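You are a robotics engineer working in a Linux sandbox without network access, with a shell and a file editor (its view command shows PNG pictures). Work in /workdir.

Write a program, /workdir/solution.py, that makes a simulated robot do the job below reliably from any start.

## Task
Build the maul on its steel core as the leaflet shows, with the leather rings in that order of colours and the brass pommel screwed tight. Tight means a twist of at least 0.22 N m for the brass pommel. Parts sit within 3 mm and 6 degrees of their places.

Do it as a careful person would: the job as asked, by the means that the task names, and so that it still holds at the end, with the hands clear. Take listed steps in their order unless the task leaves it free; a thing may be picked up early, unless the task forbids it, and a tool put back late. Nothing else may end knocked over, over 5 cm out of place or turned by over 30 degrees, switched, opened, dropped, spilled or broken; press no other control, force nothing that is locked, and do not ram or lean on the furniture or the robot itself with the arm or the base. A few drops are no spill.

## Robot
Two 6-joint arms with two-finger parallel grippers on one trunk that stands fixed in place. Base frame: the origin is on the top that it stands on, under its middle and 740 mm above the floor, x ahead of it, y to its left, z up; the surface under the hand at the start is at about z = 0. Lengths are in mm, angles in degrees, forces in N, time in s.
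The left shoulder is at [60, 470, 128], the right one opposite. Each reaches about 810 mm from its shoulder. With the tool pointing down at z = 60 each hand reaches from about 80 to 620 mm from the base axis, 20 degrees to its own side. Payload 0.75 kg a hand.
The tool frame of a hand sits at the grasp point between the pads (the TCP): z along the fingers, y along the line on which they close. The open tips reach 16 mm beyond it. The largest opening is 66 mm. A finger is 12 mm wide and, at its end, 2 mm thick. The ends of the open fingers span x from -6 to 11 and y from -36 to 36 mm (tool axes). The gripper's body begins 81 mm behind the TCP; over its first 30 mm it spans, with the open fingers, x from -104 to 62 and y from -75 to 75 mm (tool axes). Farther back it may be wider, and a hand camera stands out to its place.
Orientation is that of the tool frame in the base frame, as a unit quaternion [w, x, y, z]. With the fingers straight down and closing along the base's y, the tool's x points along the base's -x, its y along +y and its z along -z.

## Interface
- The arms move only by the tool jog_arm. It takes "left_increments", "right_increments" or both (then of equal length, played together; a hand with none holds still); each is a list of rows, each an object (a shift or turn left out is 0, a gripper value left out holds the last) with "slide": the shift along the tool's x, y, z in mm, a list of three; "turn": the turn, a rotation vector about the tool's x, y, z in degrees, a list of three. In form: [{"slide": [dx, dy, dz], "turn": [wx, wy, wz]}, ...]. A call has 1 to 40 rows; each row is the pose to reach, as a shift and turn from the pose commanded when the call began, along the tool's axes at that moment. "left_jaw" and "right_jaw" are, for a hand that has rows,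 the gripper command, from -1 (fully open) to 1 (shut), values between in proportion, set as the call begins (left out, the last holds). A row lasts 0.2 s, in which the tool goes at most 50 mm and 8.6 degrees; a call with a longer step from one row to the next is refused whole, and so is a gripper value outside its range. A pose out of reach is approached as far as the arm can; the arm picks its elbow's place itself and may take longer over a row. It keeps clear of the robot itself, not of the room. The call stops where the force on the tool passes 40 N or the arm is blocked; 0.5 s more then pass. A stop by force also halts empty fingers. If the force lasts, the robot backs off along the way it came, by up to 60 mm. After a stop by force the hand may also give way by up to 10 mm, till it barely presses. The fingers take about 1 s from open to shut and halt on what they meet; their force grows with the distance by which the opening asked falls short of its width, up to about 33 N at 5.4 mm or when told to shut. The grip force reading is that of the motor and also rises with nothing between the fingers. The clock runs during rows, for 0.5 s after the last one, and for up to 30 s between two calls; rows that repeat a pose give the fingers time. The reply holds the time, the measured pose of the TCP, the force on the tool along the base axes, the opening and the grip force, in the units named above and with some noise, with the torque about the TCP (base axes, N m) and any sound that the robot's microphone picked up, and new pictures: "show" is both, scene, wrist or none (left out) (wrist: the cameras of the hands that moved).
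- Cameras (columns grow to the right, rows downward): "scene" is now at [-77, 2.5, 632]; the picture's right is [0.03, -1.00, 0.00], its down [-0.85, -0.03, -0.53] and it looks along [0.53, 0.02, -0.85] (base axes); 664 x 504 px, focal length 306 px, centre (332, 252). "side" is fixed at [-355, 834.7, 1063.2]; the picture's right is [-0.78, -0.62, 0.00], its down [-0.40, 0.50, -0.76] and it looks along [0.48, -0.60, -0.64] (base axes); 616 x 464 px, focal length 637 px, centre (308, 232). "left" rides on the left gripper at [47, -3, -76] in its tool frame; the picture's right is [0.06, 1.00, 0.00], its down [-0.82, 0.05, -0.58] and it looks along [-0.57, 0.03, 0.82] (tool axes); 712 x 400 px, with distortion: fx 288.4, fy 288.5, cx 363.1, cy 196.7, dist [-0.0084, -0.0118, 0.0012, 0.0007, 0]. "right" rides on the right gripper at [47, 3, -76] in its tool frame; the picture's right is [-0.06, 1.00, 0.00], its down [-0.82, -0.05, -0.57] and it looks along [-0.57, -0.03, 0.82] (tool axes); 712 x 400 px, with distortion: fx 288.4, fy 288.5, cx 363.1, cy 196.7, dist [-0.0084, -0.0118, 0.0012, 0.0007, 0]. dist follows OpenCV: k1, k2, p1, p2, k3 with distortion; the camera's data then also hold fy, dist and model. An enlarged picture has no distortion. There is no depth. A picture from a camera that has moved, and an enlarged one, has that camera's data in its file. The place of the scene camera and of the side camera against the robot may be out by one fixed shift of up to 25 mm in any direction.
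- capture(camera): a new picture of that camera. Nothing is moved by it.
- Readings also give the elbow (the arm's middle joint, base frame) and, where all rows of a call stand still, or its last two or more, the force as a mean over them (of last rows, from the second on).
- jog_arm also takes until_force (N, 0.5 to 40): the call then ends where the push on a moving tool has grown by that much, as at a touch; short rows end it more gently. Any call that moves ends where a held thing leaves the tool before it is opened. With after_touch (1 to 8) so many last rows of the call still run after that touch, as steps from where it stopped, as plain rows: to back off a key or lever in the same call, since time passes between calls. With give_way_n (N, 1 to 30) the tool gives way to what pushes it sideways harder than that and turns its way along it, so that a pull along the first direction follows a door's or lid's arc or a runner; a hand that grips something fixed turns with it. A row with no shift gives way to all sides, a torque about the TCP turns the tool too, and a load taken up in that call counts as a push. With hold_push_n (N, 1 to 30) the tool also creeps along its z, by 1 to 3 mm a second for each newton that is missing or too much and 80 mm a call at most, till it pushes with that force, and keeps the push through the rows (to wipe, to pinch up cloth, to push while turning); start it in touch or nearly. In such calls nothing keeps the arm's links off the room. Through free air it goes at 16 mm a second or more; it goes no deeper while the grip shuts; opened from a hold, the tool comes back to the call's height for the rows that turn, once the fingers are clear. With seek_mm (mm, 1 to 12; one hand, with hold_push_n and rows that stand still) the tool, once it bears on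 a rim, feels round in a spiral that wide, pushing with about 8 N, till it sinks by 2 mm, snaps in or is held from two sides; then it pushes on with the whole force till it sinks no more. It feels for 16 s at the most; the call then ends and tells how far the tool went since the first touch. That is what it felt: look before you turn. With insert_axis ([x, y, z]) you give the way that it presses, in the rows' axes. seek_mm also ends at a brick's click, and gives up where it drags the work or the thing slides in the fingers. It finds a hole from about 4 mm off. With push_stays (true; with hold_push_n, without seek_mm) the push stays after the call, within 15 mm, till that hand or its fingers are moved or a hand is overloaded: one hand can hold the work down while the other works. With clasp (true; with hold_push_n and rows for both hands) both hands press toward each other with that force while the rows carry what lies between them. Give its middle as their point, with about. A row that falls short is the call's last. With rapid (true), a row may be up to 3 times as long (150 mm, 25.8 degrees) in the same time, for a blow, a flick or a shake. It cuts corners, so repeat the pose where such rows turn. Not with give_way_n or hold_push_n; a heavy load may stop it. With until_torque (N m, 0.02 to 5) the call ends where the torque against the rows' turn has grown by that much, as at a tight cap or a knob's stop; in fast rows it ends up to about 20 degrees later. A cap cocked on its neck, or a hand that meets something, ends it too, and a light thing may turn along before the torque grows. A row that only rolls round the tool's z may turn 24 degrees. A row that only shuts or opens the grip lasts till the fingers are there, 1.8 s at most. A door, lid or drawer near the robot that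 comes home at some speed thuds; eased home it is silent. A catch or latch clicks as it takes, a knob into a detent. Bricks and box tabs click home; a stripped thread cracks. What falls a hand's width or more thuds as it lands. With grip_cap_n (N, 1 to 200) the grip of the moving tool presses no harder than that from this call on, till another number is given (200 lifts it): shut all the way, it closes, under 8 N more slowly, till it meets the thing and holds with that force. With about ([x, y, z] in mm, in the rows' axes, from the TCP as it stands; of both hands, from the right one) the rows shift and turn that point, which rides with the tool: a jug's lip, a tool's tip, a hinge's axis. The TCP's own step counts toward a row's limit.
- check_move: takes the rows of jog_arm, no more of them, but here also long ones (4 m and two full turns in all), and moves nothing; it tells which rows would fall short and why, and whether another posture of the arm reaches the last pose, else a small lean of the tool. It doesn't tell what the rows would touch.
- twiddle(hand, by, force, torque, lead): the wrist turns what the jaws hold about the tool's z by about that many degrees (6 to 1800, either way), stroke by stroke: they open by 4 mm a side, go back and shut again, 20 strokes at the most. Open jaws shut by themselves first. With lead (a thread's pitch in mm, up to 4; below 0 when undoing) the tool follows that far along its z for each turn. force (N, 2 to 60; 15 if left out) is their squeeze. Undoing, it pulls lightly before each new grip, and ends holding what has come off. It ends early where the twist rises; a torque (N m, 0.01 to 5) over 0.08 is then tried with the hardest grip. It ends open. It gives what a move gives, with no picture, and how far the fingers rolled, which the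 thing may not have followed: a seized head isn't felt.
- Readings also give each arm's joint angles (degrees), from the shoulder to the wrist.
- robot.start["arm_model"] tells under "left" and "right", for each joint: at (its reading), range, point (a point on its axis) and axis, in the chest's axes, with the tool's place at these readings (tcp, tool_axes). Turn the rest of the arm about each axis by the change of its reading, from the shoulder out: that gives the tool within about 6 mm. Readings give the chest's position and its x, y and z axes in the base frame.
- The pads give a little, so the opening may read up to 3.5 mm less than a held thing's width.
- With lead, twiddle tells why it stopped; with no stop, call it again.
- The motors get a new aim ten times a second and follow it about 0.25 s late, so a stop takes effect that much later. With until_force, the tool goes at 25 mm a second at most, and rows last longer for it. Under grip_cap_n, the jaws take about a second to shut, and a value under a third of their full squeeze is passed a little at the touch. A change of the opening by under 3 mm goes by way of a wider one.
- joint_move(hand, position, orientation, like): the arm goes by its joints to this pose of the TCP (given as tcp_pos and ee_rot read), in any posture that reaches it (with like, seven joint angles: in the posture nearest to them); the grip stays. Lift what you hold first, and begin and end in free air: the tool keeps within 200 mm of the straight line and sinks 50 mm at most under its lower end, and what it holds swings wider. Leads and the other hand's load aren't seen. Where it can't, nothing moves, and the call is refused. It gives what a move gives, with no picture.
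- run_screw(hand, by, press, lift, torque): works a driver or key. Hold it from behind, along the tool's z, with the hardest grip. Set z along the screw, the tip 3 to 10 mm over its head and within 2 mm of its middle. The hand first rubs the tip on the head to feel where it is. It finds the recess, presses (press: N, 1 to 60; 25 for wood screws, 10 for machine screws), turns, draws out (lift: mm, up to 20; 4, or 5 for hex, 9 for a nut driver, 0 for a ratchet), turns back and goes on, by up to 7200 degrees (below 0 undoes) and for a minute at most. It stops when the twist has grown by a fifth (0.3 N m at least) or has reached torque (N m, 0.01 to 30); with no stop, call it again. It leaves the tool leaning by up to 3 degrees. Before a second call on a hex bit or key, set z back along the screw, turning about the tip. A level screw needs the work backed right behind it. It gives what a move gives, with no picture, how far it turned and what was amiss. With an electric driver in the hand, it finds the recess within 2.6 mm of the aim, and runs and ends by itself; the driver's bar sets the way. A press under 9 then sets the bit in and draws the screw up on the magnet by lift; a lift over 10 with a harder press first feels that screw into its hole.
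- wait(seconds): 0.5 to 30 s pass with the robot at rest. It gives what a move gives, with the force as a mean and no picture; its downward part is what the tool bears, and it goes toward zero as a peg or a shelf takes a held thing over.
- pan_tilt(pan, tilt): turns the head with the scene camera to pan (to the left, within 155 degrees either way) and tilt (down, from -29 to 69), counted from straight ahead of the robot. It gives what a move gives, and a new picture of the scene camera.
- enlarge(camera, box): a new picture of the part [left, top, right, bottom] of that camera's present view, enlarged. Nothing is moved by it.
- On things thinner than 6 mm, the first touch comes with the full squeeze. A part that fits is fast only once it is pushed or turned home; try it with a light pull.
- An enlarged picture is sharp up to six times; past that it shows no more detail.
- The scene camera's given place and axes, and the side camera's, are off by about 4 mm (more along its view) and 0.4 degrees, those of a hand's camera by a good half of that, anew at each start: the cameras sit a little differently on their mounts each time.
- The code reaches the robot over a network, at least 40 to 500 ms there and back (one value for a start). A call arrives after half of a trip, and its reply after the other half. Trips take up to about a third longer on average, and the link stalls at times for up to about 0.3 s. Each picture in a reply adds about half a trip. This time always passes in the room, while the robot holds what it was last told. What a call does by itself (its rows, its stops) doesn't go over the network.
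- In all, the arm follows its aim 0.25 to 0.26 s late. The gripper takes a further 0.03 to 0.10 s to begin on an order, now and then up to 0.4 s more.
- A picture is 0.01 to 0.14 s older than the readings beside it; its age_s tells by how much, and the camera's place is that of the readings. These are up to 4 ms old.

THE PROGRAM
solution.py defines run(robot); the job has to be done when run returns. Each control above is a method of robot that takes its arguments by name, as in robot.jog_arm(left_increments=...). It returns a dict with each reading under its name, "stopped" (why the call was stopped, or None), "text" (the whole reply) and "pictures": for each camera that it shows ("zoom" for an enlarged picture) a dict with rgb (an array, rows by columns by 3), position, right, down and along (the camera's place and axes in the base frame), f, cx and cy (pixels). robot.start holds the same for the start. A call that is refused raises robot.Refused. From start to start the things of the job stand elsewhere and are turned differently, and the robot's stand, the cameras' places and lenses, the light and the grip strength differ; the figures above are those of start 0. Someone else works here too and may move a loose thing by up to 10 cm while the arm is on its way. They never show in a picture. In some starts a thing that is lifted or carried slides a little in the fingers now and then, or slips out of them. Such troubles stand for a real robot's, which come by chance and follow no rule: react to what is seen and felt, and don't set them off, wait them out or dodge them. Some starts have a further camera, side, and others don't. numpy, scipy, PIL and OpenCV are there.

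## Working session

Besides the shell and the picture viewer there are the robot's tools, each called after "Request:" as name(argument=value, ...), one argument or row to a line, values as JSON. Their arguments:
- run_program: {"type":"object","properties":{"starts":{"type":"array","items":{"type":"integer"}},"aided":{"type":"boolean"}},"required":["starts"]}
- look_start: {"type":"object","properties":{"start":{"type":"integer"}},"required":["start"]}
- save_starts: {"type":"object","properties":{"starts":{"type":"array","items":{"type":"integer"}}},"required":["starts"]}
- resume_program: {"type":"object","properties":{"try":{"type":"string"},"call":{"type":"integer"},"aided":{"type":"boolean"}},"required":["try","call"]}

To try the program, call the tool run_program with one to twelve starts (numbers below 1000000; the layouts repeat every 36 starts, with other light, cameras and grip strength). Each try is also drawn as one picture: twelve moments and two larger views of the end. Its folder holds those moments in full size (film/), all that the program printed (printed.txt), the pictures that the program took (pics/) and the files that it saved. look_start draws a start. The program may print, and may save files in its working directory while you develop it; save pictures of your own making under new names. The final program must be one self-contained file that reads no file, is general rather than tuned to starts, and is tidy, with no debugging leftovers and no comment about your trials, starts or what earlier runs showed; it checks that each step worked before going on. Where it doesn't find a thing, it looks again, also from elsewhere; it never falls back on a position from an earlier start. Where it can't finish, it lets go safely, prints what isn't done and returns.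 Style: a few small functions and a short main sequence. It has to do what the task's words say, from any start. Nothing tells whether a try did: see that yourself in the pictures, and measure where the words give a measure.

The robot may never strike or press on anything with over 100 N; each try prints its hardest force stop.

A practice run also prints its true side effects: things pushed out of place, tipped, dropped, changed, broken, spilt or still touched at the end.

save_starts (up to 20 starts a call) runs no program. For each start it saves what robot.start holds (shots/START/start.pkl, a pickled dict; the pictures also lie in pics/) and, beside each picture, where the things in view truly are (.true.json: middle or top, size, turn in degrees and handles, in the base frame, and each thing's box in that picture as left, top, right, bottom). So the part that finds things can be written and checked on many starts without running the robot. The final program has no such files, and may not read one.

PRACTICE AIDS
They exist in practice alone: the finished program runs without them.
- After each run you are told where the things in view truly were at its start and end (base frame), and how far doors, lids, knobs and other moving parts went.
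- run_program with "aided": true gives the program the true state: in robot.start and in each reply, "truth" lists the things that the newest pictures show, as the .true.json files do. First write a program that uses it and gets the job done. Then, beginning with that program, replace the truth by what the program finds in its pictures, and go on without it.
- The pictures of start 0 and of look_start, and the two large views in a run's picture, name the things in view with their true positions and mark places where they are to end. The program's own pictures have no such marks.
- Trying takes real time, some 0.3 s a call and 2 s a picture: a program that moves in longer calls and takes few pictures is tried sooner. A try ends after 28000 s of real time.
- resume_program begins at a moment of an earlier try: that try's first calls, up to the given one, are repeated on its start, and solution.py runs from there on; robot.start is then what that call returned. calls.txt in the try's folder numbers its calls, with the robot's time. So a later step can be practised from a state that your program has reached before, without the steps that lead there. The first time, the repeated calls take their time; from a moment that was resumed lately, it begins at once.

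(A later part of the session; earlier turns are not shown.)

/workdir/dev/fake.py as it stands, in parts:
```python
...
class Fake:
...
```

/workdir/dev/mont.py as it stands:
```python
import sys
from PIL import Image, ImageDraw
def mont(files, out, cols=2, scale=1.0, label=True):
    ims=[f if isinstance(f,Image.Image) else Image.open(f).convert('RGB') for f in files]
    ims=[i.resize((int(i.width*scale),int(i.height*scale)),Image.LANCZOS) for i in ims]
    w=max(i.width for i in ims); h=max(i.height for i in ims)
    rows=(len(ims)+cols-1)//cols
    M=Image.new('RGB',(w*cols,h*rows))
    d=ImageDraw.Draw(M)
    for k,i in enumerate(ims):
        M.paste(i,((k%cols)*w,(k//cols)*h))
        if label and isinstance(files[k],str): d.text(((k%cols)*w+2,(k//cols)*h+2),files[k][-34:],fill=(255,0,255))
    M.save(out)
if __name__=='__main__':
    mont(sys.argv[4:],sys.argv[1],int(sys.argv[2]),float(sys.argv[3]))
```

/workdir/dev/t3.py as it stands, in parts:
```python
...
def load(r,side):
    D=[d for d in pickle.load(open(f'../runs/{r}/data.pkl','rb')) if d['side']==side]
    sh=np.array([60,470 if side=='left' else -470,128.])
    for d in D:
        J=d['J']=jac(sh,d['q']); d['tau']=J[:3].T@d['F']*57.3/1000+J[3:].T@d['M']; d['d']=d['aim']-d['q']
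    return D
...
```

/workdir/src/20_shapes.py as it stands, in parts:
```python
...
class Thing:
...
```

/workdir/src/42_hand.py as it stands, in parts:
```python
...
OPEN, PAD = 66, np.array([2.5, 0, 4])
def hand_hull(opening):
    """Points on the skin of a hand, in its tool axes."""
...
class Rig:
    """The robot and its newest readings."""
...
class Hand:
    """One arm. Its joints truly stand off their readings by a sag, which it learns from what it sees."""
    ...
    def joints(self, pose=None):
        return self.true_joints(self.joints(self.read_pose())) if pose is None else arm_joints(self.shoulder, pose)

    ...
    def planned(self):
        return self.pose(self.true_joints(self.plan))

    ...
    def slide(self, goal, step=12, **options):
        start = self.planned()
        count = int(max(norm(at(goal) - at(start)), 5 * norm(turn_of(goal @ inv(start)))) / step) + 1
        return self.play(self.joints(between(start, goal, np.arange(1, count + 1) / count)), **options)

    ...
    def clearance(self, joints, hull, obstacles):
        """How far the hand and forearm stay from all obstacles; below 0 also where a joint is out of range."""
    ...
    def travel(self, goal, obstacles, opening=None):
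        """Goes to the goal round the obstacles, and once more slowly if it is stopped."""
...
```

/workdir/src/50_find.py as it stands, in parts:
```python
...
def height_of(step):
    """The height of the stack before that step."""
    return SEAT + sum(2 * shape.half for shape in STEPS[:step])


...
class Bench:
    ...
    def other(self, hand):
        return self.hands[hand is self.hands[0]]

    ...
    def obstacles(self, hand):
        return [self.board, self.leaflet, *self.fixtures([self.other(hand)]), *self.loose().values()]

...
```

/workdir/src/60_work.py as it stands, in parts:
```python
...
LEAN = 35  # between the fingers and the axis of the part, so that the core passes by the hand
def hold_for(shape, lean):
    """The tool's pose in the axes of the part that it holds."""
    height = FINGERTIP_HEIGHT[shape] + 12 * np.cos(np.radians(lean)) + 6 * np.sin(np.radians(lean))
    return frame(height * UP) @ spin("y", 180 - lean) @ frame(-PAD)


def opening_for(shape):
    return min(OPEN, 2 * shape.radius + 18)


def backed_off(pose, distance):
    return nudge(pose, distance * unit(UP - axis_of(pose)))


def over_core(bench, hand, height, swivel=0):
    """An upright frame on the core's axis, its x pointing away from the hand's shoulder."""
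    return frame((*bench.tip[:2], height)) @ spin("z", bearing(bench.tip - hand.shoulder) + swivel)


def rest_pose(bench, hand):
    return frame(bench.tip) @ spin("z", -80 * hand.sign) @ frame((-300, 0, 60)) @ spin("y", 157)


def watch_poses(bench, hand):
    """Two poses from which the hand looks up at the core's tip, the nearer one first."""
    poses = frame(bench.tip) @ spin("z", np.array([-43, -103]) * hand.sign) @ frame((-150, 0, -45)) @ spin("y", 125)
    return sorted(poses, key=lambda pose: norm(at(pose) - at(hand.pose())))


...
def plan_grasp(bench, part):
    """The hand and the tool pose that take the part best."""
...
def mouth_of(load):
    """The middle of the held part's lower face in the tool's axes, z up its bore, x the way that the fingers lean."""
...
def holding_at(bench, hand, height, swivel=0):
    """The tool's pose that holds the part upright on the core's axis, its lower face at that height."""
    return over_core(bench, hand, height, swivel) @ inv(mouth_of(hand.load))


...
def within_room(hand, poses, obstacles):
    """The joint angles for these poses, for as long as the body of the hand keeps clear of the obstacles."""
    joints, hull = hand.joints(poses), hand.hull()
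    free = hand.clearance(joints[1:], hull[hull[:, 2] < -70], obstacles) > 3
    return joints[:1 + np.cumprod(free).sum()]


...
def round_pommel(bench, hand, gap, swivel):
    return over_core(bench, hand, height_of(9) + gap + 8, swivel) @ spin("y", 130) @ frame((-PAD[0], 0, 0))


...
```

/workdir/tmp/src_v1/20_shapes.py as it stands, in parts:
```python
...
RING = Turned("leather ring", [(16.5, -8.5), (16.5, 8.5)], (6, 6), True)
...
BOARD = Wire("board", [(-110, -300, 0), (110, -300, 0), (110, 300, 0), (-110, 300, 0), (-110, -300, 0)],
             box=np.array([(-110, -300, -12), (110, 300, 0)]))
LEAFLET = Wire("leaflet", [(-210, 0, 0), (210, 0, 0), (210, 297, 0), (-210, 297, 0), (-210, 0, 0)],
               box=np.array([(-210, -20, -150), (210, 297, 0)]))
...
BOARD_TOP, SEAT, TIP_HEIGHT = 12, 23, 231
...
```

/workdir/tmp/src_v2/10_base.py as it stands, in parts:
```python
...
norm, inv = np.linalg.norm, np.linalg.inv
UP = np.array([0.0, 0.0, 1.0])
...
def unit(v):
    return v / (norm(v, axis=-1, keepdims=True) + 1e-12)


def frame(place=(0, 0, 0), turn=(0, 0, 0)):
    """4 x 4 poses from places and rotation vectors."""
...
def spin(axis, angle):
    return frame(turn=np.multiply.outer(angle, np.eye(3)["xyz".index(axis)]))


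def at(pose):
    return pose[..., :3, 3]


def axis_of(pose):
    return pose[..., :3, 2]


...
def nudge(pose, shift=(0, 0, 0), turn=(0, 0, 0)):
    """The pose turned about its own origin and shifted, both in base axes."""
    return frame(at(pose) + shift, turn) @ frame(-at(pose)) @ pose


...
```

```bash
cd /workdir && cat src/60_work.py src/90_main.py
```

```text
# -------------------------------------------------------------- getting set

FINGERTIP_HEIGHT = {HEAD: 5, GUARD: -5.3, RING: -5, FERRULE: -3.3, POMMEL: -8}  # above the part's middle
LEAN = 35  # between the fingers and the axis of the part, so that the core passes by the hand


def hold_for(shape, lean):
    """The tool's pose in the axes of the part that it holds."""
    height = FINGERTIP_HEIGHT[shape] + 12 * np.cos(np.radians(lean)) + 6 * np.sin(np.radians(lean))
    return frame(height * UP) @ spin("y", 180 - lean) @ frame(-PAD)


def opening_for(shape):
    return min(OPEN, 2 * shape.radius + 18)


def backed_off(pose, distance):
    return nudge(pose, distance * unit(UP - axis_of(pose)))


def over_core(bench, hand, height, swivel=0):
    """An upright frame on the core's axis, its x pointing away from the hand's shoulder."""
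    return frame((*bench.tip[:2], height)) @ spin("z", bearing(bench.tip - hand.shoulder) + swivel)


def rest_pose(bench, hand):
    return frame(bench.tip) @ spin("z", -80 * hand.sign) @ frame((-300, 0, 60)) @ spin("y", 157)


def watch_poses(bench, hand):
    """Two poses from which the hand looks up at the core's tip, the nearer one first."""
    poses = frame(bench.tip) @ spin("z", np.array([-43, -103]) * hand.sign) @ frame((-150, 0, -45)) @ spin("y", 125)
    return sorted(poses, key=lambda pose: norm(at(pose) - at(hand.pose())))


def find_fingers(hand):
    """Corrects the place of the hand's camera by where it shows the open fingertips. Tells whether it does."""
    view = hand.look(carry(hand.pose(), 12 * UP)[0], 32)
    guesses = at_depths(view, Thing(FINGERS, hand.pose()), range(-8, 9, 2))
    found = best(fit(view, guess, 5, 0.1) for guess in search(view, guesses, 10, 0.6)[:2])
    if found.score > 0.5:
        hand.lens_fix = inv(found.pose) @ hand.pose() @ hand.lens_fix
    return found.score > 0.5


def find_tip(view, bench, reach):
    """The core's tip in this view. A short end is found together with the parts below it."""
    end = core_end(min(45, TIP_HEIGHT - bench.top - 2))
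    below = [(part.shape, at(part.pose)[2] - TIP_HEIGHT, 1) for part in bench.stack if at(part.pose)[2] > 190]
    tip = find(view, Thing(Pile((end, 0, 3), *below), frame(bench.tip)), reach, 2)
    if below:
        closer = search(view, [replace(tip, shape=Pile((end, 0, 3)))], 1.5, 0.3)[0]
        tip = replace(tip, pose=fit(view, closer, 1, 0.1, 3).pose)
    return as_far_as(view, tip, bench.tip)


def get_set(robot):
    """Clears the view, finds the board and the leaflet, and lets each hand learn its sag round the core."""
    rig = Rig(robot)
    hands = [Hand(rig, "left"), Hand(rig, "right")]
    for hand in hands:
        aside = frame((260, 540 * hand.sign, 290)) @ spin("y", 180)
        lens_known = find_fingers(hand)
        hand.slide(nudge(hand.planned(), 25 * UP))
        hand.travel(aside, [], OPEN)
        if not lens_known:
            find_fingers(hand)
    bench = Bench(Head(rig), hands)
    bench.survey(bench.head, 96)
    for hand in hands:
        above = over_core(bench, hand, TIP_HEIGHT + 45) @ hold_for(RING, LEAN + 5)
        for pose in (*watch_poses(bench, hand), above, rest_pose(bench, hand)):
            hand.travel(pose, bench.obstacles(hand))
            tip = find_tip(hand.look(bench.tip - 15 * UP, 55), bench, 25)
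            if tip.score > 0.4:
                hand.learn_sag(tip, frame(bench.tip))
    return bench


# ------------------------------------------------------------------ picking

def next_part(bench):
    """The part for the next step. A ring is told by its colour, so all that are left are sought first."""
    step = len(bench.stack)
    alike = {k for k in range(step, len(STEPS)) if STEPS[k] is STEPS[step]}
    for margin, camera in itertools.product((96, 280), (bench.head, *bench.hands)):
        bench.survey(camera, margin)
        if alike <= set(bench.loose()):
            break
    if step not in bench.loose():
        raise Setback(f"the {STEPS[step].name} is not to be seen")
    return bench.loose()[step]


def plan_grasp(bench, part):
    """The hand and the tool pose that take the part best."""
    shape, options = part.shape, []
    hull = hand_hull(opening_for(shape))
    for lean, hand, flip in itertools.product((LEAN, 45, 25, 55, 15, 65), bench.hands, (0, 180)[:1 + shape.either_way]):
        if any(option[0] > 4 - abs(lean - LEAN) / 5 for option in options):
            break
        goals = part.pose @ spin("x", flip) @ spin("z", np.arange(0, 360, 10)) @ hold_for(shape, lean)
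        goals = goals[axis_of(goals)[:, 2] < -0.4]
        elbow = hand.joints(over_core(bench, hand, TIP_HEIGHT + 45 + shape.half) @ hold_for(shape, lean))[2]
        if not len(goals) or elbow < JOINT_RANGE[0, 2] + 6:
            continue
        joints = hand.joints(np.array([backed_off(goals, distance) for distance in (0, 15, 45)]))
        gaps = hand.clearance(joints, hull, bench.obstacles(hand)).min(axis=0)
        room = hand.clearance(joints, hull[hull[:, 2] < -20], bench.obstacles(hand)).min(axis=0)
        strain = abs(joints[0, :, 3]) / 25 + abs(joints[0, :, 5]) / 60 + np.maximum(25 - joints[0, :, 4], 0) / 3
        strain += np.maximum(70 - joints[0, :, 2], 0) / 4 + max(52 - elbow, 0) / 4
        merit = np.minimum(room, 12) / 3 - strain - abs(lean - LEAN) / 5 + 10 * np.minimum(gaps - 1, 0)
        options.append((merit.max(), hand, goals[merit.argmax()], gaps[merit.argmax()]))
    _, hand, goal, gap = max(options, key=lambda option: option[0], default=(0, None, None, -99))
    if gap < -5:
        raise Setback(f"no hand can take the {shape.name} where it lies")
    return hand, goal


def sight_part(hand, part, reach):
    """The part as the hand's own camera shows it."""
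    view = hand.look(at(part.pose), np.hypot(part.shape.radius, part.shape.half) + reach)
    seen = find(view, part, reach, 5)
    return seen if seen.score > 0.5 else best([seen, find(view, part, reach, 14)])


def pick(bench, part):
    """Takes the part and lifts it. Returns the hand that holds it."""
    hand, goal = plan_grasp(bench, part)
    hand.travel(backed_off(goal, 45), bench.obstacles(hand), opening_for(part.shape))
    bench.forget(part)
    hold = inv(part.pose) @ goal
    for reach, distance in ((20, 20), (8, 0)):
        seen = sight_part(hand, part, reach)
        if seen.score < 0.35:
            raise Setback(f"the {part.shape.name} is not where it was")
        if tilt_between(seen.pose, part.pose) > 5 and axis_of(part.pose)[2] < 0.99:
            part = replace(part, pose=nudge(part.pose, turn=swing(axis_of(part.pose), axis_of(seen.pose))))
        hand.learn_sag(seen, part.pose, 3 if part.shape is POMMEL else 1)
        hand.settle(backed_off(part.pose @ hold, distance), np.array([1.2, 1.2, 0.8]) + distance / 5)
    hand.source = hand.pose()
    width = hand.grip(0)
    hand.load = replace(part, pose=inv(hand.source) @ part.pose)
    if not -5 < width - 2 * part.shape.radius < 2:
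        hand.grip(opening_for(part.shape))
    hand.slide(backed_off(hand.source, 45))
    if hand.load is None:
        raise Setback(f"the fingers did not take the {part.shape.name} squarely")
    check_load(hand)
    return hand


def check_load(hand):
    """Looks how the part lies in the fingers."""
    seen = sight_part(hand, hand.held(), 10)
    if seen.score < 0.3:
        raise Setback(f"the {seen.shape.name} has shifted in the fingers")
    hand.load = replace(seen, pose=inv(hand.pose()) @ seen.pose)


# ---------------------------------------------------------------- threading

def mouth_of(load):
    """The middle of the held part's lower face in the tool's axes, z up its bore, x the way that the fingers lean."""
    z = -axis_of(load.pose) * np.sign(load.pose[2, 2] + load.pose[0, 2])
    x = unit(np.cross((0, 1, 0), z))
    mouth = frame(at(load.pose) - load.shape.half * z)
    mouth[:3, :3] = np.transpose([x, np.cross(z, x), z])
    return mouth


def holding_at(bench, hand, height, swivel=0):
    """The tool's pose that holds the part upright on the core's axis, its lower face at that height."""
    return over_core(bench, hand, height, swivel) @ inv(mouth_of(hand.load))


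def hover(bench, hand, height, within):
    return hand.settle(holding_at(bench, hand, TIP_HEIGHT + height), (within, within, 2.5), point=at(mouth_of(hand.load)))


def sight_over_core(bench, hand):
    """Corrects the pose of the held part by how the other hand sees it against the core's tip, from two sides."""
    watcher, eyes, rays, normals = bench.other(hand), [], [], []
    for pose in watch_poses(bench, watcher):
        watcher.travel(pose, bench.obstacles(watcher))
        tool, part = hand.pose(), hand.held()
        low, high = bench.tip - 40 * UP, at(part.pose) + (part.shape.half + 14) * UP
        view = watcher.look((low + high) / 2, norm(high - low) / 2)
        tip = find_tip(view, bench, 12)
        seen = find(view, replace(part, pose=nudge(part.pose, at(tip.pose) - bench.tip)), 15, 4)
        if tip.score < 0.3 or seen.score < 0.3:
            raise Setback(f"the {part.shape.name} does not show over the core")
        fix = frame(bench.tip, swing(axis_of(tip.pose), UP)) @ frame(-at(tip.pose))
        eyes.append(at(fix @ view.pose))
        rays.append(at(fix @ seen.pose) - eyes[-1])
        normals.append(np.cross(rays[-1], axis_of(fix @ seen.pose)))
    axis = np.cross(*normals)
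    normals.append(np.cross(normals[1], rays[1]))
    place = np.linalg.solve(normals, np.sum(np.multiply(normals, eyes + eyes[1:]), axis=1))
    if norm(place - at(part.pose)) > 20:
        raise Setback(f"the two looks at the {part.shape.name} do not agree")
    hand.load = replace(part, pose=inv(tool) @ frame(place, swing(UP, axis * axis[2])))


def sight_pommel(bench, hand, gap):
    """The ferrule as this hand sees it, and the gap between it and the pommel, which is about as given."""
    ferrule = next(part for part in bench.stack if part.shape is FERRULE)
    rise = FERRULE.half + POMMEL.half
    pommel = Thing(POMMEL, nudge(ferrule.pose, (rise + gap) * UP))
    view = hand.look(bench.tip - 4 * UP, 36)
    below, above = find(view, ferrule, 12, 2), find(view, pommel, 12, 2)
    if min(below.score, above.score) < 0.25:
        raise Setback("the pommel does not show on the core")
    above = as_far_as(view, above, at(below.pose) + (rise + gap) * UP)
    return below, (at(above.pose) - at(below.pose))[2] - rise


def enter(bench, hand):
    """Sets the held part over the core's tip. Tells whether the tip has gone into the bore."""
    hover(bench, hand, 26, 3)
    sight_over_core(bench, hand)
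    if hand.load.shape is not POMMEL:
        hover(bench, hand, 4, 0.6)
        hand.slide(holding_at(bench, hand, TIP_HEIGHT - 15), 4)
        return at(hand.pose() @ mouth_of(hand.load))[2] < TIP_HEIGHT - 9
    hover(bench, hand, 10, 0.7)
    sight_over_core(bench, hand)
    hover(bench, hand, 2.5, 0.35)
    hand.slide(holding_at(bench, hand, TIP_HEIGHT - 9), 2)
    return sight_pommel(bench, bench.other(hand), 8)[1] < 8


def thread(bench, hand):
    """Slides the held part down the core as far as the hand has room, or starts the pommel on its thread."""
    hand.travel(holding_at(bench, hand, TIP_HEIGHT + 45), bench.obstacles(hand))
    for _ in range(6):
        if enter(bench, hand):
            break
        hand.slide(holding_at(bench, hand, TIP_HEIGHT + 42), 6)
    else:
        raise Setback(f"the {hand.load.shape.name} does not go onto the core")
    if hand.load.shape is POMMEL:
        hand.play(within_room(hand, holding_at(bench, hand, TIP_HEIGHT - 7, np.arange(0, -46, -5)), [bench.leaflet]))
    else:
        heights = np.linspace(TIP_HEIGHT - 15, max(bench.top + 1.5, 45), 80)
        way = within_room(hand, np.array([holding_at(bench, hand, height) for height in heights]), bench.obstacles(hand))
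        hand.settle(hand.pose(way[-1]), (3, 3, 2), (0.4, 0.6, 0.85))


def within_room(hand, poses, obstacles):
    """The joint angles for these poses, for as long as the body of the hand keeps clear of the obstacles."""
    joints, hull = hand.joints(poses), hand.hull()
    free = hand.clearance(joints[1:], hull[hull[:, 2] < -70], obstacles) > 3
    return joints[:1 + np.cumprod(free).sum()]


def stand_back(bench):
    """Lets go of a part on the core, puts any other back, and takes both hands out of the view."""
    for hand in sorted(bench.hands, key=lambda hand: norm((at(hand.pose()) - bench.tip)[:2])):
        beside, opening = norm((at(hand.pose()) - bench.tip)[:2]), opening_for(hand.load.shape if hand.load else POMMEL)
        if hand.load and (beside > 25 or at(hand.pose() @ mouth_of(hand.load))[2] > TIP_HEIGHT):
            hand.travel(backed_off(hand.source, 45), bench.obstacles(hand))
            hand.settle(nudge(hand.source, 2 * UP), 2)
            hand.grip(opening)
            hand.slide(backed_off(hand.source, 45))
        elif beside < 25:
            hand.grip(opening)
            hand.slide(nudge(hand.planned(), 25 * UP - 70 * unit(axis_of(hand.pose()) * (1, 1, 0))))
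        hand.travel(rest_pose(bench, hand), bench.obstacles(hand), OPEN)


# ----------------------------------------------------------------- screwing

PITCH, TIGHT = 1.25, 0.3  # mm a turn, N m


def round_pommel(bench, hand, gap, swivel):
    return over_core(bench, hand, height_of(9) + gap + 8, swivel) @ spin("y", 130) @ frame((-PAD[0], 0, 0))


def swivel_to(bench, hand, gap, end, pace=7.5, **options):
    """Swings the hand round the core's axis. Tells whether it got to the end."""
    start = (bearing(axis_of(hand.planned())) - bearing(bench.tip - hand.shoulder) + 180) % 360 - 180
    swivels = np.linspace(start, end, int(abs(end - start) / pace) + 2)[1:]
    return hand.play(hand.joints(round_pommel(bench, hand, gap, swivels)), **options)


def stroke(bench, hand, gap, sweep, pace):
    """Takes the pommel, turns it clockwise and lets go. Tells whether it was too tight for the whole sweep."""
    swivel_to(bench, hand, gap, sweep / 2)
    hand.take_stock()
    hand.settle(round_pommel(bench, hand, gap, sweep / 2), 2.5, ())
    if abs(hand.grip(0) - 2 * POMMEL.radius) > 5:
        raise Setback("the fingers missed the pommel")
    through = swivel_to(bench, hand, gap - 1.5, -sweep / 2, pace, until_torque=TIGHT)
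    why = hand.rig.readings["stopped"]
    hand.grip(opening_for(POMMEL))
    return not through and "torque" in why


def screw_down(bench):
    """Runs the pommel down in long strokes and tightens it in short ones."""
    hand, gap = min(bench.hands, key=lambda hand: norm(bench.tip - hand.shoulder)), 6
    start = round_pommel(bench, hand, gap, 0)
    hand.travel(backed_off(start, 55), bench.obstacles(hand), opening_for(POMMEL))
    for move in (lambda: hand.settle(start, 3), lambda: swivel_to(bench, hand, gap, -55), lambda: swivel_to(bench, hand, gap, 55), lambda: 0):
        ferrule, gap = sight_pommel(bench, hand, gap)
        hand.learn_sag(ferrule, bench.stack[-2].pose, 1)
        move()
    for _ in range(12):
        count = min(5, int((gap - 0.2) / (PITCH / 3)))
        if count < 1 or any(stroke(bench, hand, gap - k * PITCH / 3, 120, 7.5) for k in range(count)):
            break
        gap = sight_pommel(bench, hand, gap - count * PITCH / 3)[1]
    for _ in range(20):
        if stroke(bench, hand, 0, 40, 3) and sight_pommel(bench, hand, 0)[1] < 0.8:
            return
    raise Setback("the pommel does not come tight")


# --------------------------------------------------------------------- main

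def attempt(action, bench):
    """Runs the action. Tells whether it went without a setback."""
    try:
        action(bench)
        return True
    except Setback as setback:
        print(f"Setback: {setback}.")
        return False


def add_part(bench):
    thread(bench, pick(bench, next_part(bench)))


def clear_hands(bench):
    if not any(attempt(stand_back, bench) for _ in range(3)):
        raise Setback("the hands cannot get clear")


def build(bench):
    for shape in STEPS:
        for _ in range(5):
            attempt(add_part, bench)
            clear_hands(bench)
            if bench.check_stack():
                break
        else:
            raise Setback(f"the {shape.name} of step {len(bench.stack) + 2} and all after it are not on the core")
    for _ in range(2):
        tight = attempt(screw_down, bench)
        clear_hands(bench)
        if tight:
            return
    raise Setback("the pommel is not screwed tight")


def run(robot):
    try:
        build(get_set(robot))
        print("The maul is built.")
    except (Setback, robot.Refused) as setback:
        print(f"Not done: {setback}.")
```

```bash
cd /workdir && ls dev tmp runs | head -150 && cat dev/ed.py dev/aid.py dev/fake.py dev/dv.py dev/sv.py dev/s8.py
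```

```text
dev:
a1.py
a2.py
a3.py
aid.py
dv.py
e1.py
e2.py
e3.py
e4.py
e5.py
e6.py
e7.py
ed.py
fake.py
geom.py
kin0.py
lib0.py
mont.py
prof.py
s1.py
s2.py
s3.py
s4.py
s5.py
s6.py
s7.py
s8.py
show.py
show2.py
sv.py
t1.py
t2.py
t3.py
vis0.py

runs:
002_start0
003_start1
003_start2
003_start3
003_start37
004_start3
004_start6
005_start3
006_start3
006_start6
007_start3
008_start3
009_start2
009_start3
010_start3
011_start3
012_start3
013_start3
014_start3
015_start3
016_start3
017_start3
018_start3
019_start3
020_start2
020_start3
020_start6
021_start2
021_start3
022_start2
022_start3
023_start3
024_start3
025_start0
025_start12
025_start15
025_start17
025_start18
025_start19
025_start4
025_start44
025_start46
025_start5
025_start7
025_start9
026_start17
027_start0
027_start12
027_start15
027_start18
027_start19
027_start4
027_start46
027_start5
027_start7
027_start9

tmp:
a.png
b.png
data.pkl
fake
ident.pkl
ident0.pkl
ident1.pkl
m.png
m0.png
m1.png
o0
o1
src_v1
src_v2
surv0.pkl
surv1.pkl
def sub(f,a,b):
    s=open(f).read(); assert a in s,(f,a); open(f,'w').write(s.replace(a,b))
def cut(f,a,b,new):
    s=open(f).read(); i=s.index(a); j=s.index(b,i) if b else len(s); open(f,'w').write(s[:i]+new+s[j:])


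import pickle, time
np.set_printoptions(precision=1, suppress=True, linewidth=220)
def log(*a):
    with open('log.txt','a') as f: print(*a,file=f)
def save(view,things,text):
    im=view.rgb.copy()
    for t,col in zip(things,itertools.cycle([(255,0,255),(0,255,255),(255,255,0)])):
        for u,v in view.outline(t,40)[1]:
            if 0<=u<im.shape[1]-1 and 0<=v<im.shape[0]-1: cv2.circle(im,(int(u*16),int(v*16)),12,col,-1,cv2.LINE_AA,4)
    cv2.putText(im,text,(3,30),0,.6,(0,0,0),3); cv2.putText(im,text,(3,30),0,.6,(255,255,0),1)
    save.n=getattr(save,'n',0)+1; cv2.imwrite(f'd{save.n:03d}.jpg',im[...,::-1])
SHP={'maul head':HEAD,'brass guard':GUARD,'leather grip ring':RING,'ferrule':FERRULE,'brass pommel':POMMEL}
class Bench:
    def __init__(self,robot):
        self.rig=Rig(robot); self.hands=[Hand(self.rig,s) for s in('left','right')]
        tr=robot.start['truth']
        c=[t for t in tr if t['name']=='maul core'][0]['centre']; self.tip=np.array([c[0],c[1],231.])
        self.parts=[Thing(SHP[t['name']],frame(t['centre'])) for t in tr if t['name'] in SHP]
        self.top=SEAT; self.head=Head(self.rig)
        l=[t for t in tr if t['name']=='leaflet'][0]
        self.leaflet=Thing(LEAFLET,frame((*l['centre'][:2],0))@spin('z',l['yaw'])@frame((0,-96,0))@spin('x',63.2))
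    def core(self): return Thing(core_end(min(45,TIP_HEIGHT-self.top)),frame(self.tip))
    def other(self,hand): return [h for h in self.hands if h is not hand][0]
    def obstacles(self,hand):
        return [Thing(BOARD,frame((*self.tip[:2],12))),column(self.tip,43,23),column(self.tip,5,231),column(self.tip,27,min(self.top,107)),column(self.tip,17,self.top),column((0,0),55,700),self.leaflet,*[Thing(s,self.other(hand).pose()) for s in HAND_BOXES]]+self.parts
"an ideal arm without pictures, for dry runs"
import pickle,json
class Fake:
    class Refused(Exception): pass
    def __init__(self,n):
        self.start=st=pickle.load(open(f'/workdir/shots/{n}/start.pkl','rb'))
        th={}
        for f in sorted(glob.glob(f'/workdir/shots/{n}/pics/*.true.json'),key=lambda f:'scene' not in f):
            for t in json.load(open(f))['things']: th.setdefault((t['name'],tuple(t.get('centre',()))),t)
        st['truth']=list(th.values()); self.r=dict(st); self.t=0
        self.pose={h:toolpose(st,h) for h in('left','right')}
    def jog_arm(self,**k):
        for h,sg in(('left',1),('right',-1)):
            if h+'_increments' in k:
                rows=k[h+'_increments']; row=rows[-1]; self.t+=.7+.2*len(rows)
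                self.pose[h]=p=self.pose[h]@frame(row['slide'],row.get('turn',(0,0,0)))
                sh=np.add(self.start['chest position'],self.start['arm_model'][h]['point'][1])
                self.r[h+'_joint angles']=np.insert(arm_joints(sh,p)*(-sg,1,1,-sg,1,-sg),2,0).tolist(); self.r[h+'_tcp_pos']=at(p).tolist()
        self.r['stopped']=None; self.r['t']=self.t
        return dict(self.r)
"offline helpers"
import glob,pickle,json,sys
for f in sorted(glob.glob('/workdir/src/[0-8]*.py')): exec(compile(open(f).read(),f,'exec'))
from mont import mont
from PIL import Image
np.set_printoptions(precision=1,suppress=True,linewidth=200)
def campose(p):
    T=np.eye(4); T[:3]=np.array([p['right'],p['down'],p['along'],p['position']]).T; return T
def mkview(p,shift=(0,0,0)):
    rgb=p['rgb']
    if 'dist' in p:
        K=np.array([[p['f'],0,p['cx']-.5],[0,p['f'],p['cy']-.5],[0,0,1]]); rgb=cv2.undistort(rgb,K,np.array(p['dist']))
    return View(rgb,nudge(campose(p),shift),p['f'],(p['cx'],p['cy']))
def loadpic(f):
    p=json.load(open(f[:-4]+'.json')); p['rgb']=np.array(Image.open(f).convert('RGB')); return p
def toolpose(s,h):
    T=frame(s[h+'_tcp_pos']); T[:3,:3]=Rotation.from_quat(np.roll(s[h+'_ee_rot'],-1)).as_matrix(); return T
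def draw(view,things,text='',im=None,k=1):
    im=view.rgb.copy() if im is None else im
    if k!=1: im=cv2.resize(im,None,fx=k,fy=k,interpolation=cv2.INTER_CUBIC)
    for t,col in zip(things,itertools.cycle([(255,0,255),(0,255,255),(255,255,0)])):
        for u,v in (view.outline(t,40)[1]+.5)*k-.5:
            if 0<=u<im.shape[1]-1 and 0<=v<im.shape[0]-1: cv2.circle(im,(int(u*16),int(v*16)),10,col,-1,cv2.LINE_AA,4)
    cv2.putText(im,text,(3,14),0,.5,(0,0,0),3); cv2.putText(im,text,(3,14),0,.5,(255,255,0),1)
    return Image.fromarray(im)
"survey data"
exec(open('/workdir/dev/dv.py').read())
import time
SHP={'maul head':HEAD,'brass guard':GUARD,'leather grip ring':RING,'ferrule':FERRULE,'brass pommel':POMMEL}
DATA={}
for d in sorted(glob.glob('/workdir/runs/02[67]_start*')):
    V,T=pickle.load(open(d+'/views.pkl','rb')); DATA[int(d.split('start')[1])]=(V,T)
def tr(T,n): return [t for t in T if t['name']==n]
class FHead:
    def __init__(s,n): s.V,s.T=DATA[n]; s.fix=np.eye(4); s.given=s.V['full'][1]; s.n=0
    def turn(s,p): pass
    def look(s,point,radius):
        s.n+=1; o=[]
        for k,(r,p,f,ce) in s.V.items():
            l=carry(inv(s.fix@p),point)[0]; u=ce+f*l[:2]/l[2]; m=np.minimum(u,np.array(r.shape[1::-1])-u)*l[2]/f
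            o.append((min(1,m.min()/(.75*radius)),f+m.min()*.01,str(k),k))
        r,p,f,ce=s.V[max(o)[3]]; s.k=max(o)[3]; return View(r,s.fix@p,f,ce)
exec(open('sv.py').read())
class H:
    def __init__(s,k): s.shoulder=np.array([60,470*k,128]); s.k=k
    def pose(s): return frame((260,540*s.k,250))@spin('y',180)
ims=[]; out={}
for n in list(DATA)[int(sys.argv[1])::2]:
    h=FHead(n); T=h.T; ALL=[]; ms=globals().setdefault('ms0',match_shape); match_shape=lambda v,sp,s,b:(ALL.append((tuple(sp),ms(v,sp,s,b),h.k,v)),ALL[-1][1])[1]; b=Bench(h,[H(1),H(-1)]); k=h.n; t0=time.time(); b.survey(h,96); L=b.loose(); t1=time.time(); k1=h.n
    print(n,'looks',k1-k,h.n-k1,'finds',len(b.finds),round(t1-t0),round(time.time()-t1,1),[round(float(b.merit({p.shape:p},s)),1) for s,p in L.items()])
    out[n]=(b.board.pose,b.leaflet.pose,{s:p.pose for s,p in L.items()})
    for s in range(10):
        if s not in L: print('   missing',s); continue
        p=L[s]; t=min([T[i] for i in((2,7) if s in(2,7) else(s,))],key=lambda t:norm(at(p.pose)-t['centre'])); e=at(p.pose)-t['centre']; tl=np.degrees(np.arccos(axis_of(p.pose)[2]))
        if abs(e).max()>4 or abs(tl-t['tilt'])>4: print('  ',s,e,round(tl),t['tilt'],round(p.score,2))
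    for sp,g in itertools.groupby(ALL,lambda a:a[0]):
        g=list(g); f={a[1].shape:a[1] for a in g}; s=max(range(10),key=lambda s:b.merit(f,s)); p=f[STEPS[s]]; i=min(range(10),key=lambda i:norm(at(p.pose)-T[i]['centre'])); d=norm(at(p.pose)-T[i]['centre'])
        if d>4.5 or STEPS[i] is not p.shape or b.merit(f,s)<.6:
            q=f[STEPS[i]]; print('     odd',np.array(sp),g[0][2],s,round(b.merit(f,s),1),'near',i,round(d),round(b.merit(f,i),1),round(q.evidence),(q.colour-b.colours[i]).round(2).tolist()); v=g[0][3]; u=v.pixels(np.array(sp)); r=60*v.focal/v.depth(np.array(sp)); ims.append(draw(v,[p,q]).crop((*(u-r),*(u+r))).resize((230,230)))
    continue
    v=h.look(at(b.board.pose),360); pl,odd,w=oddness(v,b.board,96); ims.append(Image.fromarray(np.hstack([v.colours(pl),np.dstack([np.uint8(odd*800)]*3)])[::-1,::-1]))
mont(ims,f'../tmp/m{sys.argv[1]}.png',7)
pickle.dump(out,open(f'../tmp/surv{sys.argv[1]}.pkl','wb'))
```

```bash
cd /workdir && ls shots | tr '\n' ' ' && cat > dev/p1.py <<'EOF'
"dry run of the motion plans on surveyed layouts"
exec(open('/workdir/dev/dv.py').read()); exec(open('/workdir/dev/fake.py').read())
import time
S={}
for k in (1,0): S.update(pickle.load(open(f'/workdir/tmp/surv{k}.pkl','rb')))
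class B(Bench):
    def __init__(s,hands,n):
        b,l,P=S[n]; s.hands=hands; s.board=Thing(BOARD,b); s.leaflet=Thing(LEAFLET,l); s.P={k:Thing(STEPS[k],p) for k,p in P.items()}
        s.tip=np.r_[at(b)[:2],TIP_HEIGHT]; s.stack=[]
    def loose(s): return s.P
for n in (map(int,sys.argv[1:]) if sys.argv[1:] else S):
    R=Fake(n%36); rig=Rig(R); hands=[Hand(rig,'left'),Hand(rig,'right')]; t0=time.time()
    for hand in hands:
        hand.slide(nudge(hand.planned(), 25 * UP)); hand.travel(frame((260, 540 * hand.sign, 290)) @ spin("y", 180), [], OPEN)
    b=B(hands,n); print('start',n,b.tip,at(b.leaflet.pose))
    def go(hand,pose,name):
        j=hand.joints(pose); c=hand.clearance(j,hand.hull(),b.obstacles(hand)); t=R.t; t1=time.time()
        try: hand.travel(pose,b.obstacles(hand))
        except Setback as e: print('   FAIL',name,e,j,c)
        if c<5 or R.t-t>7 or time.time()-t1>3: print('     ',name,hand.side,j,c.round(1),round(R.t-t,1),round(time.time()-t1,1))
    for hand in hands:
        above = over_core(b, hand, TIP_HEIGHT + 45) @ hold_for(RING, LEAN + 5)
        for i,pose in enumerate((*watch_poses(b, hand), above, rest_pose(b, hand))): go(hand,pose,f'set{i}')
    for k in range(10):
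        if k not in b.P: continue
        part=b.P.pop(k); b.P[k]=part
        try: hand,goal=plan_grasp(b,part)
        except Setback as e: print('  ',k,e); b.P.pop(k); b.stack.append(Thing(STEPS[k], frame((*b.tip[:2], height_of(k) + STEPS[k].half)))); continue
        hull=hand_hull(opening_for(part.shape)); j=hand.joints(goal)
        lean=np.degrees(np.arccos(abs(axis_of(goal)@axis_of(part.pose))))
        c=hand.clearance(j,hull,b.obstacles(hand))
        hand.opening=opening_for(part.shape)
        go(hand,backed_off(goal,45),'pre'); hand.slide(goal); b.P.pop(k)
        hand.load=replace(part,pose=inv(goal)@part.pose); R.r[hand.side+'_gripper_width']=30
        hand.slide(backed_off(goal,45))
        go(hand,holding_at(b,hand,TIP_HEIGHT+45),'over'); hand.slide(holding_at(b,hand,TIP_HEIGHT+26))
        w=b.other(hand)
        for p in watch_poses(b,w): go(w,p,'watch')
        heights = np.linspace(TIP_HEIGHT - 15, max(b.top + 1.5, 45), 80)
        way = within_room(hand, np.array([holding_at(b, hand, height) for height in heights]), b.obstacles(hand))
        if k==9: way=within_room(hand, holding_at(b, hand, TIP_HEIGHT - 7, np.arange(0, -46, -5)), [b.leaflet]); print('    swivel',len(way))
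        print('  ',k,hand.side,at(part.pose),'tilt',round(np.degrees(np.arccos(axis_of(part.pose)[2]))),'lean',round(lean),j,'gap',c.round(1),'drop',round(at(hand.pose(way[-1])@mouth_of(hand.load))[2]-b.top))
        hand.slide(hand.pose(way[-1])); hand.load=None
        b.stack.append(Thing(STEPS[k], frame((*b.tip[:2], height_of(k) + STEPS[k].half))))
        hand.slide(nudge(hand.planned(), 25 * UP - 70 * unit(axis_of(hand.pose()) * (1, 1, 0))))
        for h in (hand,w): h.opening=66; go(h,rest_pose(b,h),'rest')
    hand=min(b.hands, key=lambda hand: norm(b.tip - hand.shoulder)); hand.opening=54
    j=hand.joints(round_pommel(b,hand,0,np.arange(-60,61,20))); hull=hand.hull(); print('   screw',hand.side,hand.clearance(j,hull[hull[:,2]<-30],b.obstacles(hand)),'t',round(R.t),round(time.time()-t0))
EOF
cd dev && time python3 p1.py 0 4
```

```text
0 1 10 11 12 13 14 15 16 17 18 19 2 3 4 5 6 7 8 9 start 0 [309.8 -44.8 231. ] [480.1 300.7   6.5]
   0 right [ 139.8 -102.2   27.1] tilt 90 lean 55 [ 57.4  22.6 107.2  37.4  68.   34.9] gap 6.2 drop 118
      pre right [ 51.7  33.4  77.7 -10.4 102.7 162.3] 15.0 7.1 0.8
      over right [59.6  4.1 79.  -0.  61.9  0. ] 47.1 6.3 3.9
   1 right [ 321.2 -202.9   19.2] tilt 1 lean 35 [ 51.2  34.7  84.4 -10.4  94.7 163.3] gap 1.6 drop 2
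   2 left [ 157.  -168.2    8.6] tilt 0 lean 35 [-82.4  44.6  67.9   6.2  32.4  -9.8] gap 3.6 drop 2
   3 left [332.5 219.9  20.6] tilt 0 lean 35 [ -48.8   33.1   86.7   11.8   93.1 -161.6] gap 3.5 drop 2
   4 right [434.8  -6.2  14.6] tilt 25 lean 35 [46.6 43.9 63.8 15.2 55.   4.6] gap 1.8 drop 2
   5 left [225.9   1.5  20.5] tilt 0 lean 35 [-62.4  21.8 106.7 -44.4  30.2  72.5] gap 3.5 drop 2
   6 right [ 351.5 -363.5    8.6] tilt 0 lean 35 [ 37.3  18.6 115.6 -29.   71.7 142.9] gap 3.6 drop 2
   7 right [200.7  94.8  20.6] tilt 0 lean 35 [ 74.9  32.1  88.7   7.4  24.5 -10.8] gap 3.5 drop 2
   8 right [ 458.9 -160.4    5.1] tilt 0 lean 25 [ 38.4  24.4 101.5  -3.   29.1   5.2] gap 1.6 drop 2
    swivel 10
   9 right [ 187.3 -248.8   17.8] tilt 30 lean 35 [  60.6   -0.4  133.2    0.5   54.5 -135.1] gap 2.8 drop 4
   screw right [24.5 24.5 24.5 24.5 24.5 24.5 24.5] t 370 33
start 4 [360.7 -42.7 231. ] [539.4 259.    6.7]
      pre left [ -36.3   17.7   97.4   -1.4   99.8 -164.5] 11.5 7.3 0.6
      over left [-59.6  21.5  51.2   0.   62.3  -0. ] 49.2 7.1 0.9
   0 left [291.5 287.5  40.3] tilt 15 lean 45 [ -36.4   19.4  104.1   -1.5   91.4 -164.4] gap 6.3 drop 30
   1 right [ 229.4 -123.5   12.9] tilt 16 lean 35 [  63.1   30.6   89.     2.5   84.1 -149.8] gap 1.6 drop 2
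   2 left [399.2 251.6  20.6] tilt 0 lean 45 [-23.8  44.5  70.3 -19.  105.9 154.9] gap 3.5 drop 2
   3 left [401.5  21.4  20.6] tilt 0 lean 35 [-51.   29.2  94.1 -13.3  22.3  19.9] gap 2.3 drop 2
   4 right [262.8  73.4  20.5] tilt 0 lean 35 [69.4 31.7 89.3  0.7 24.  -1.2] gap 3.5 drop 2
   5 left [497.7 211.3   8.6] tilt 0 lean 35 [-38.6  25.  104.2  45.2  29.9 -74.4] gap 3.4 drop 2
   6 left [410.5 107.5  20.6] tilt 0 lean 35 [-39.1  22.  106.7 -42.6  26.4  65.3] gap 3.5 drop 2
   7 right [ 339.7 -216.    20.5] tilt 0 lean 35 [  35.6   34.4   84.6   12.7   93.8 -160.3] gap 3.5 drop 2
   8 right [339.6  79.   17.1] tilt 0 lean 35 [ 71.1  44.4  66.2 -34.3  49.7  66. ] gap 1.7 drop 2
    swivel 10
   9 right [296.  -81.6  23.6] tilt 1 lean 35 [ 66.9  15.5 116.9 -46.5  26.6  75.6] gap 3.1 drop 4
   screw right [24.5 24.5 24.5 24.5 24.5 24.5 24.5] t 371 28
real	1m4.983s
user	0m58.266s
sys	0m2.590s
```

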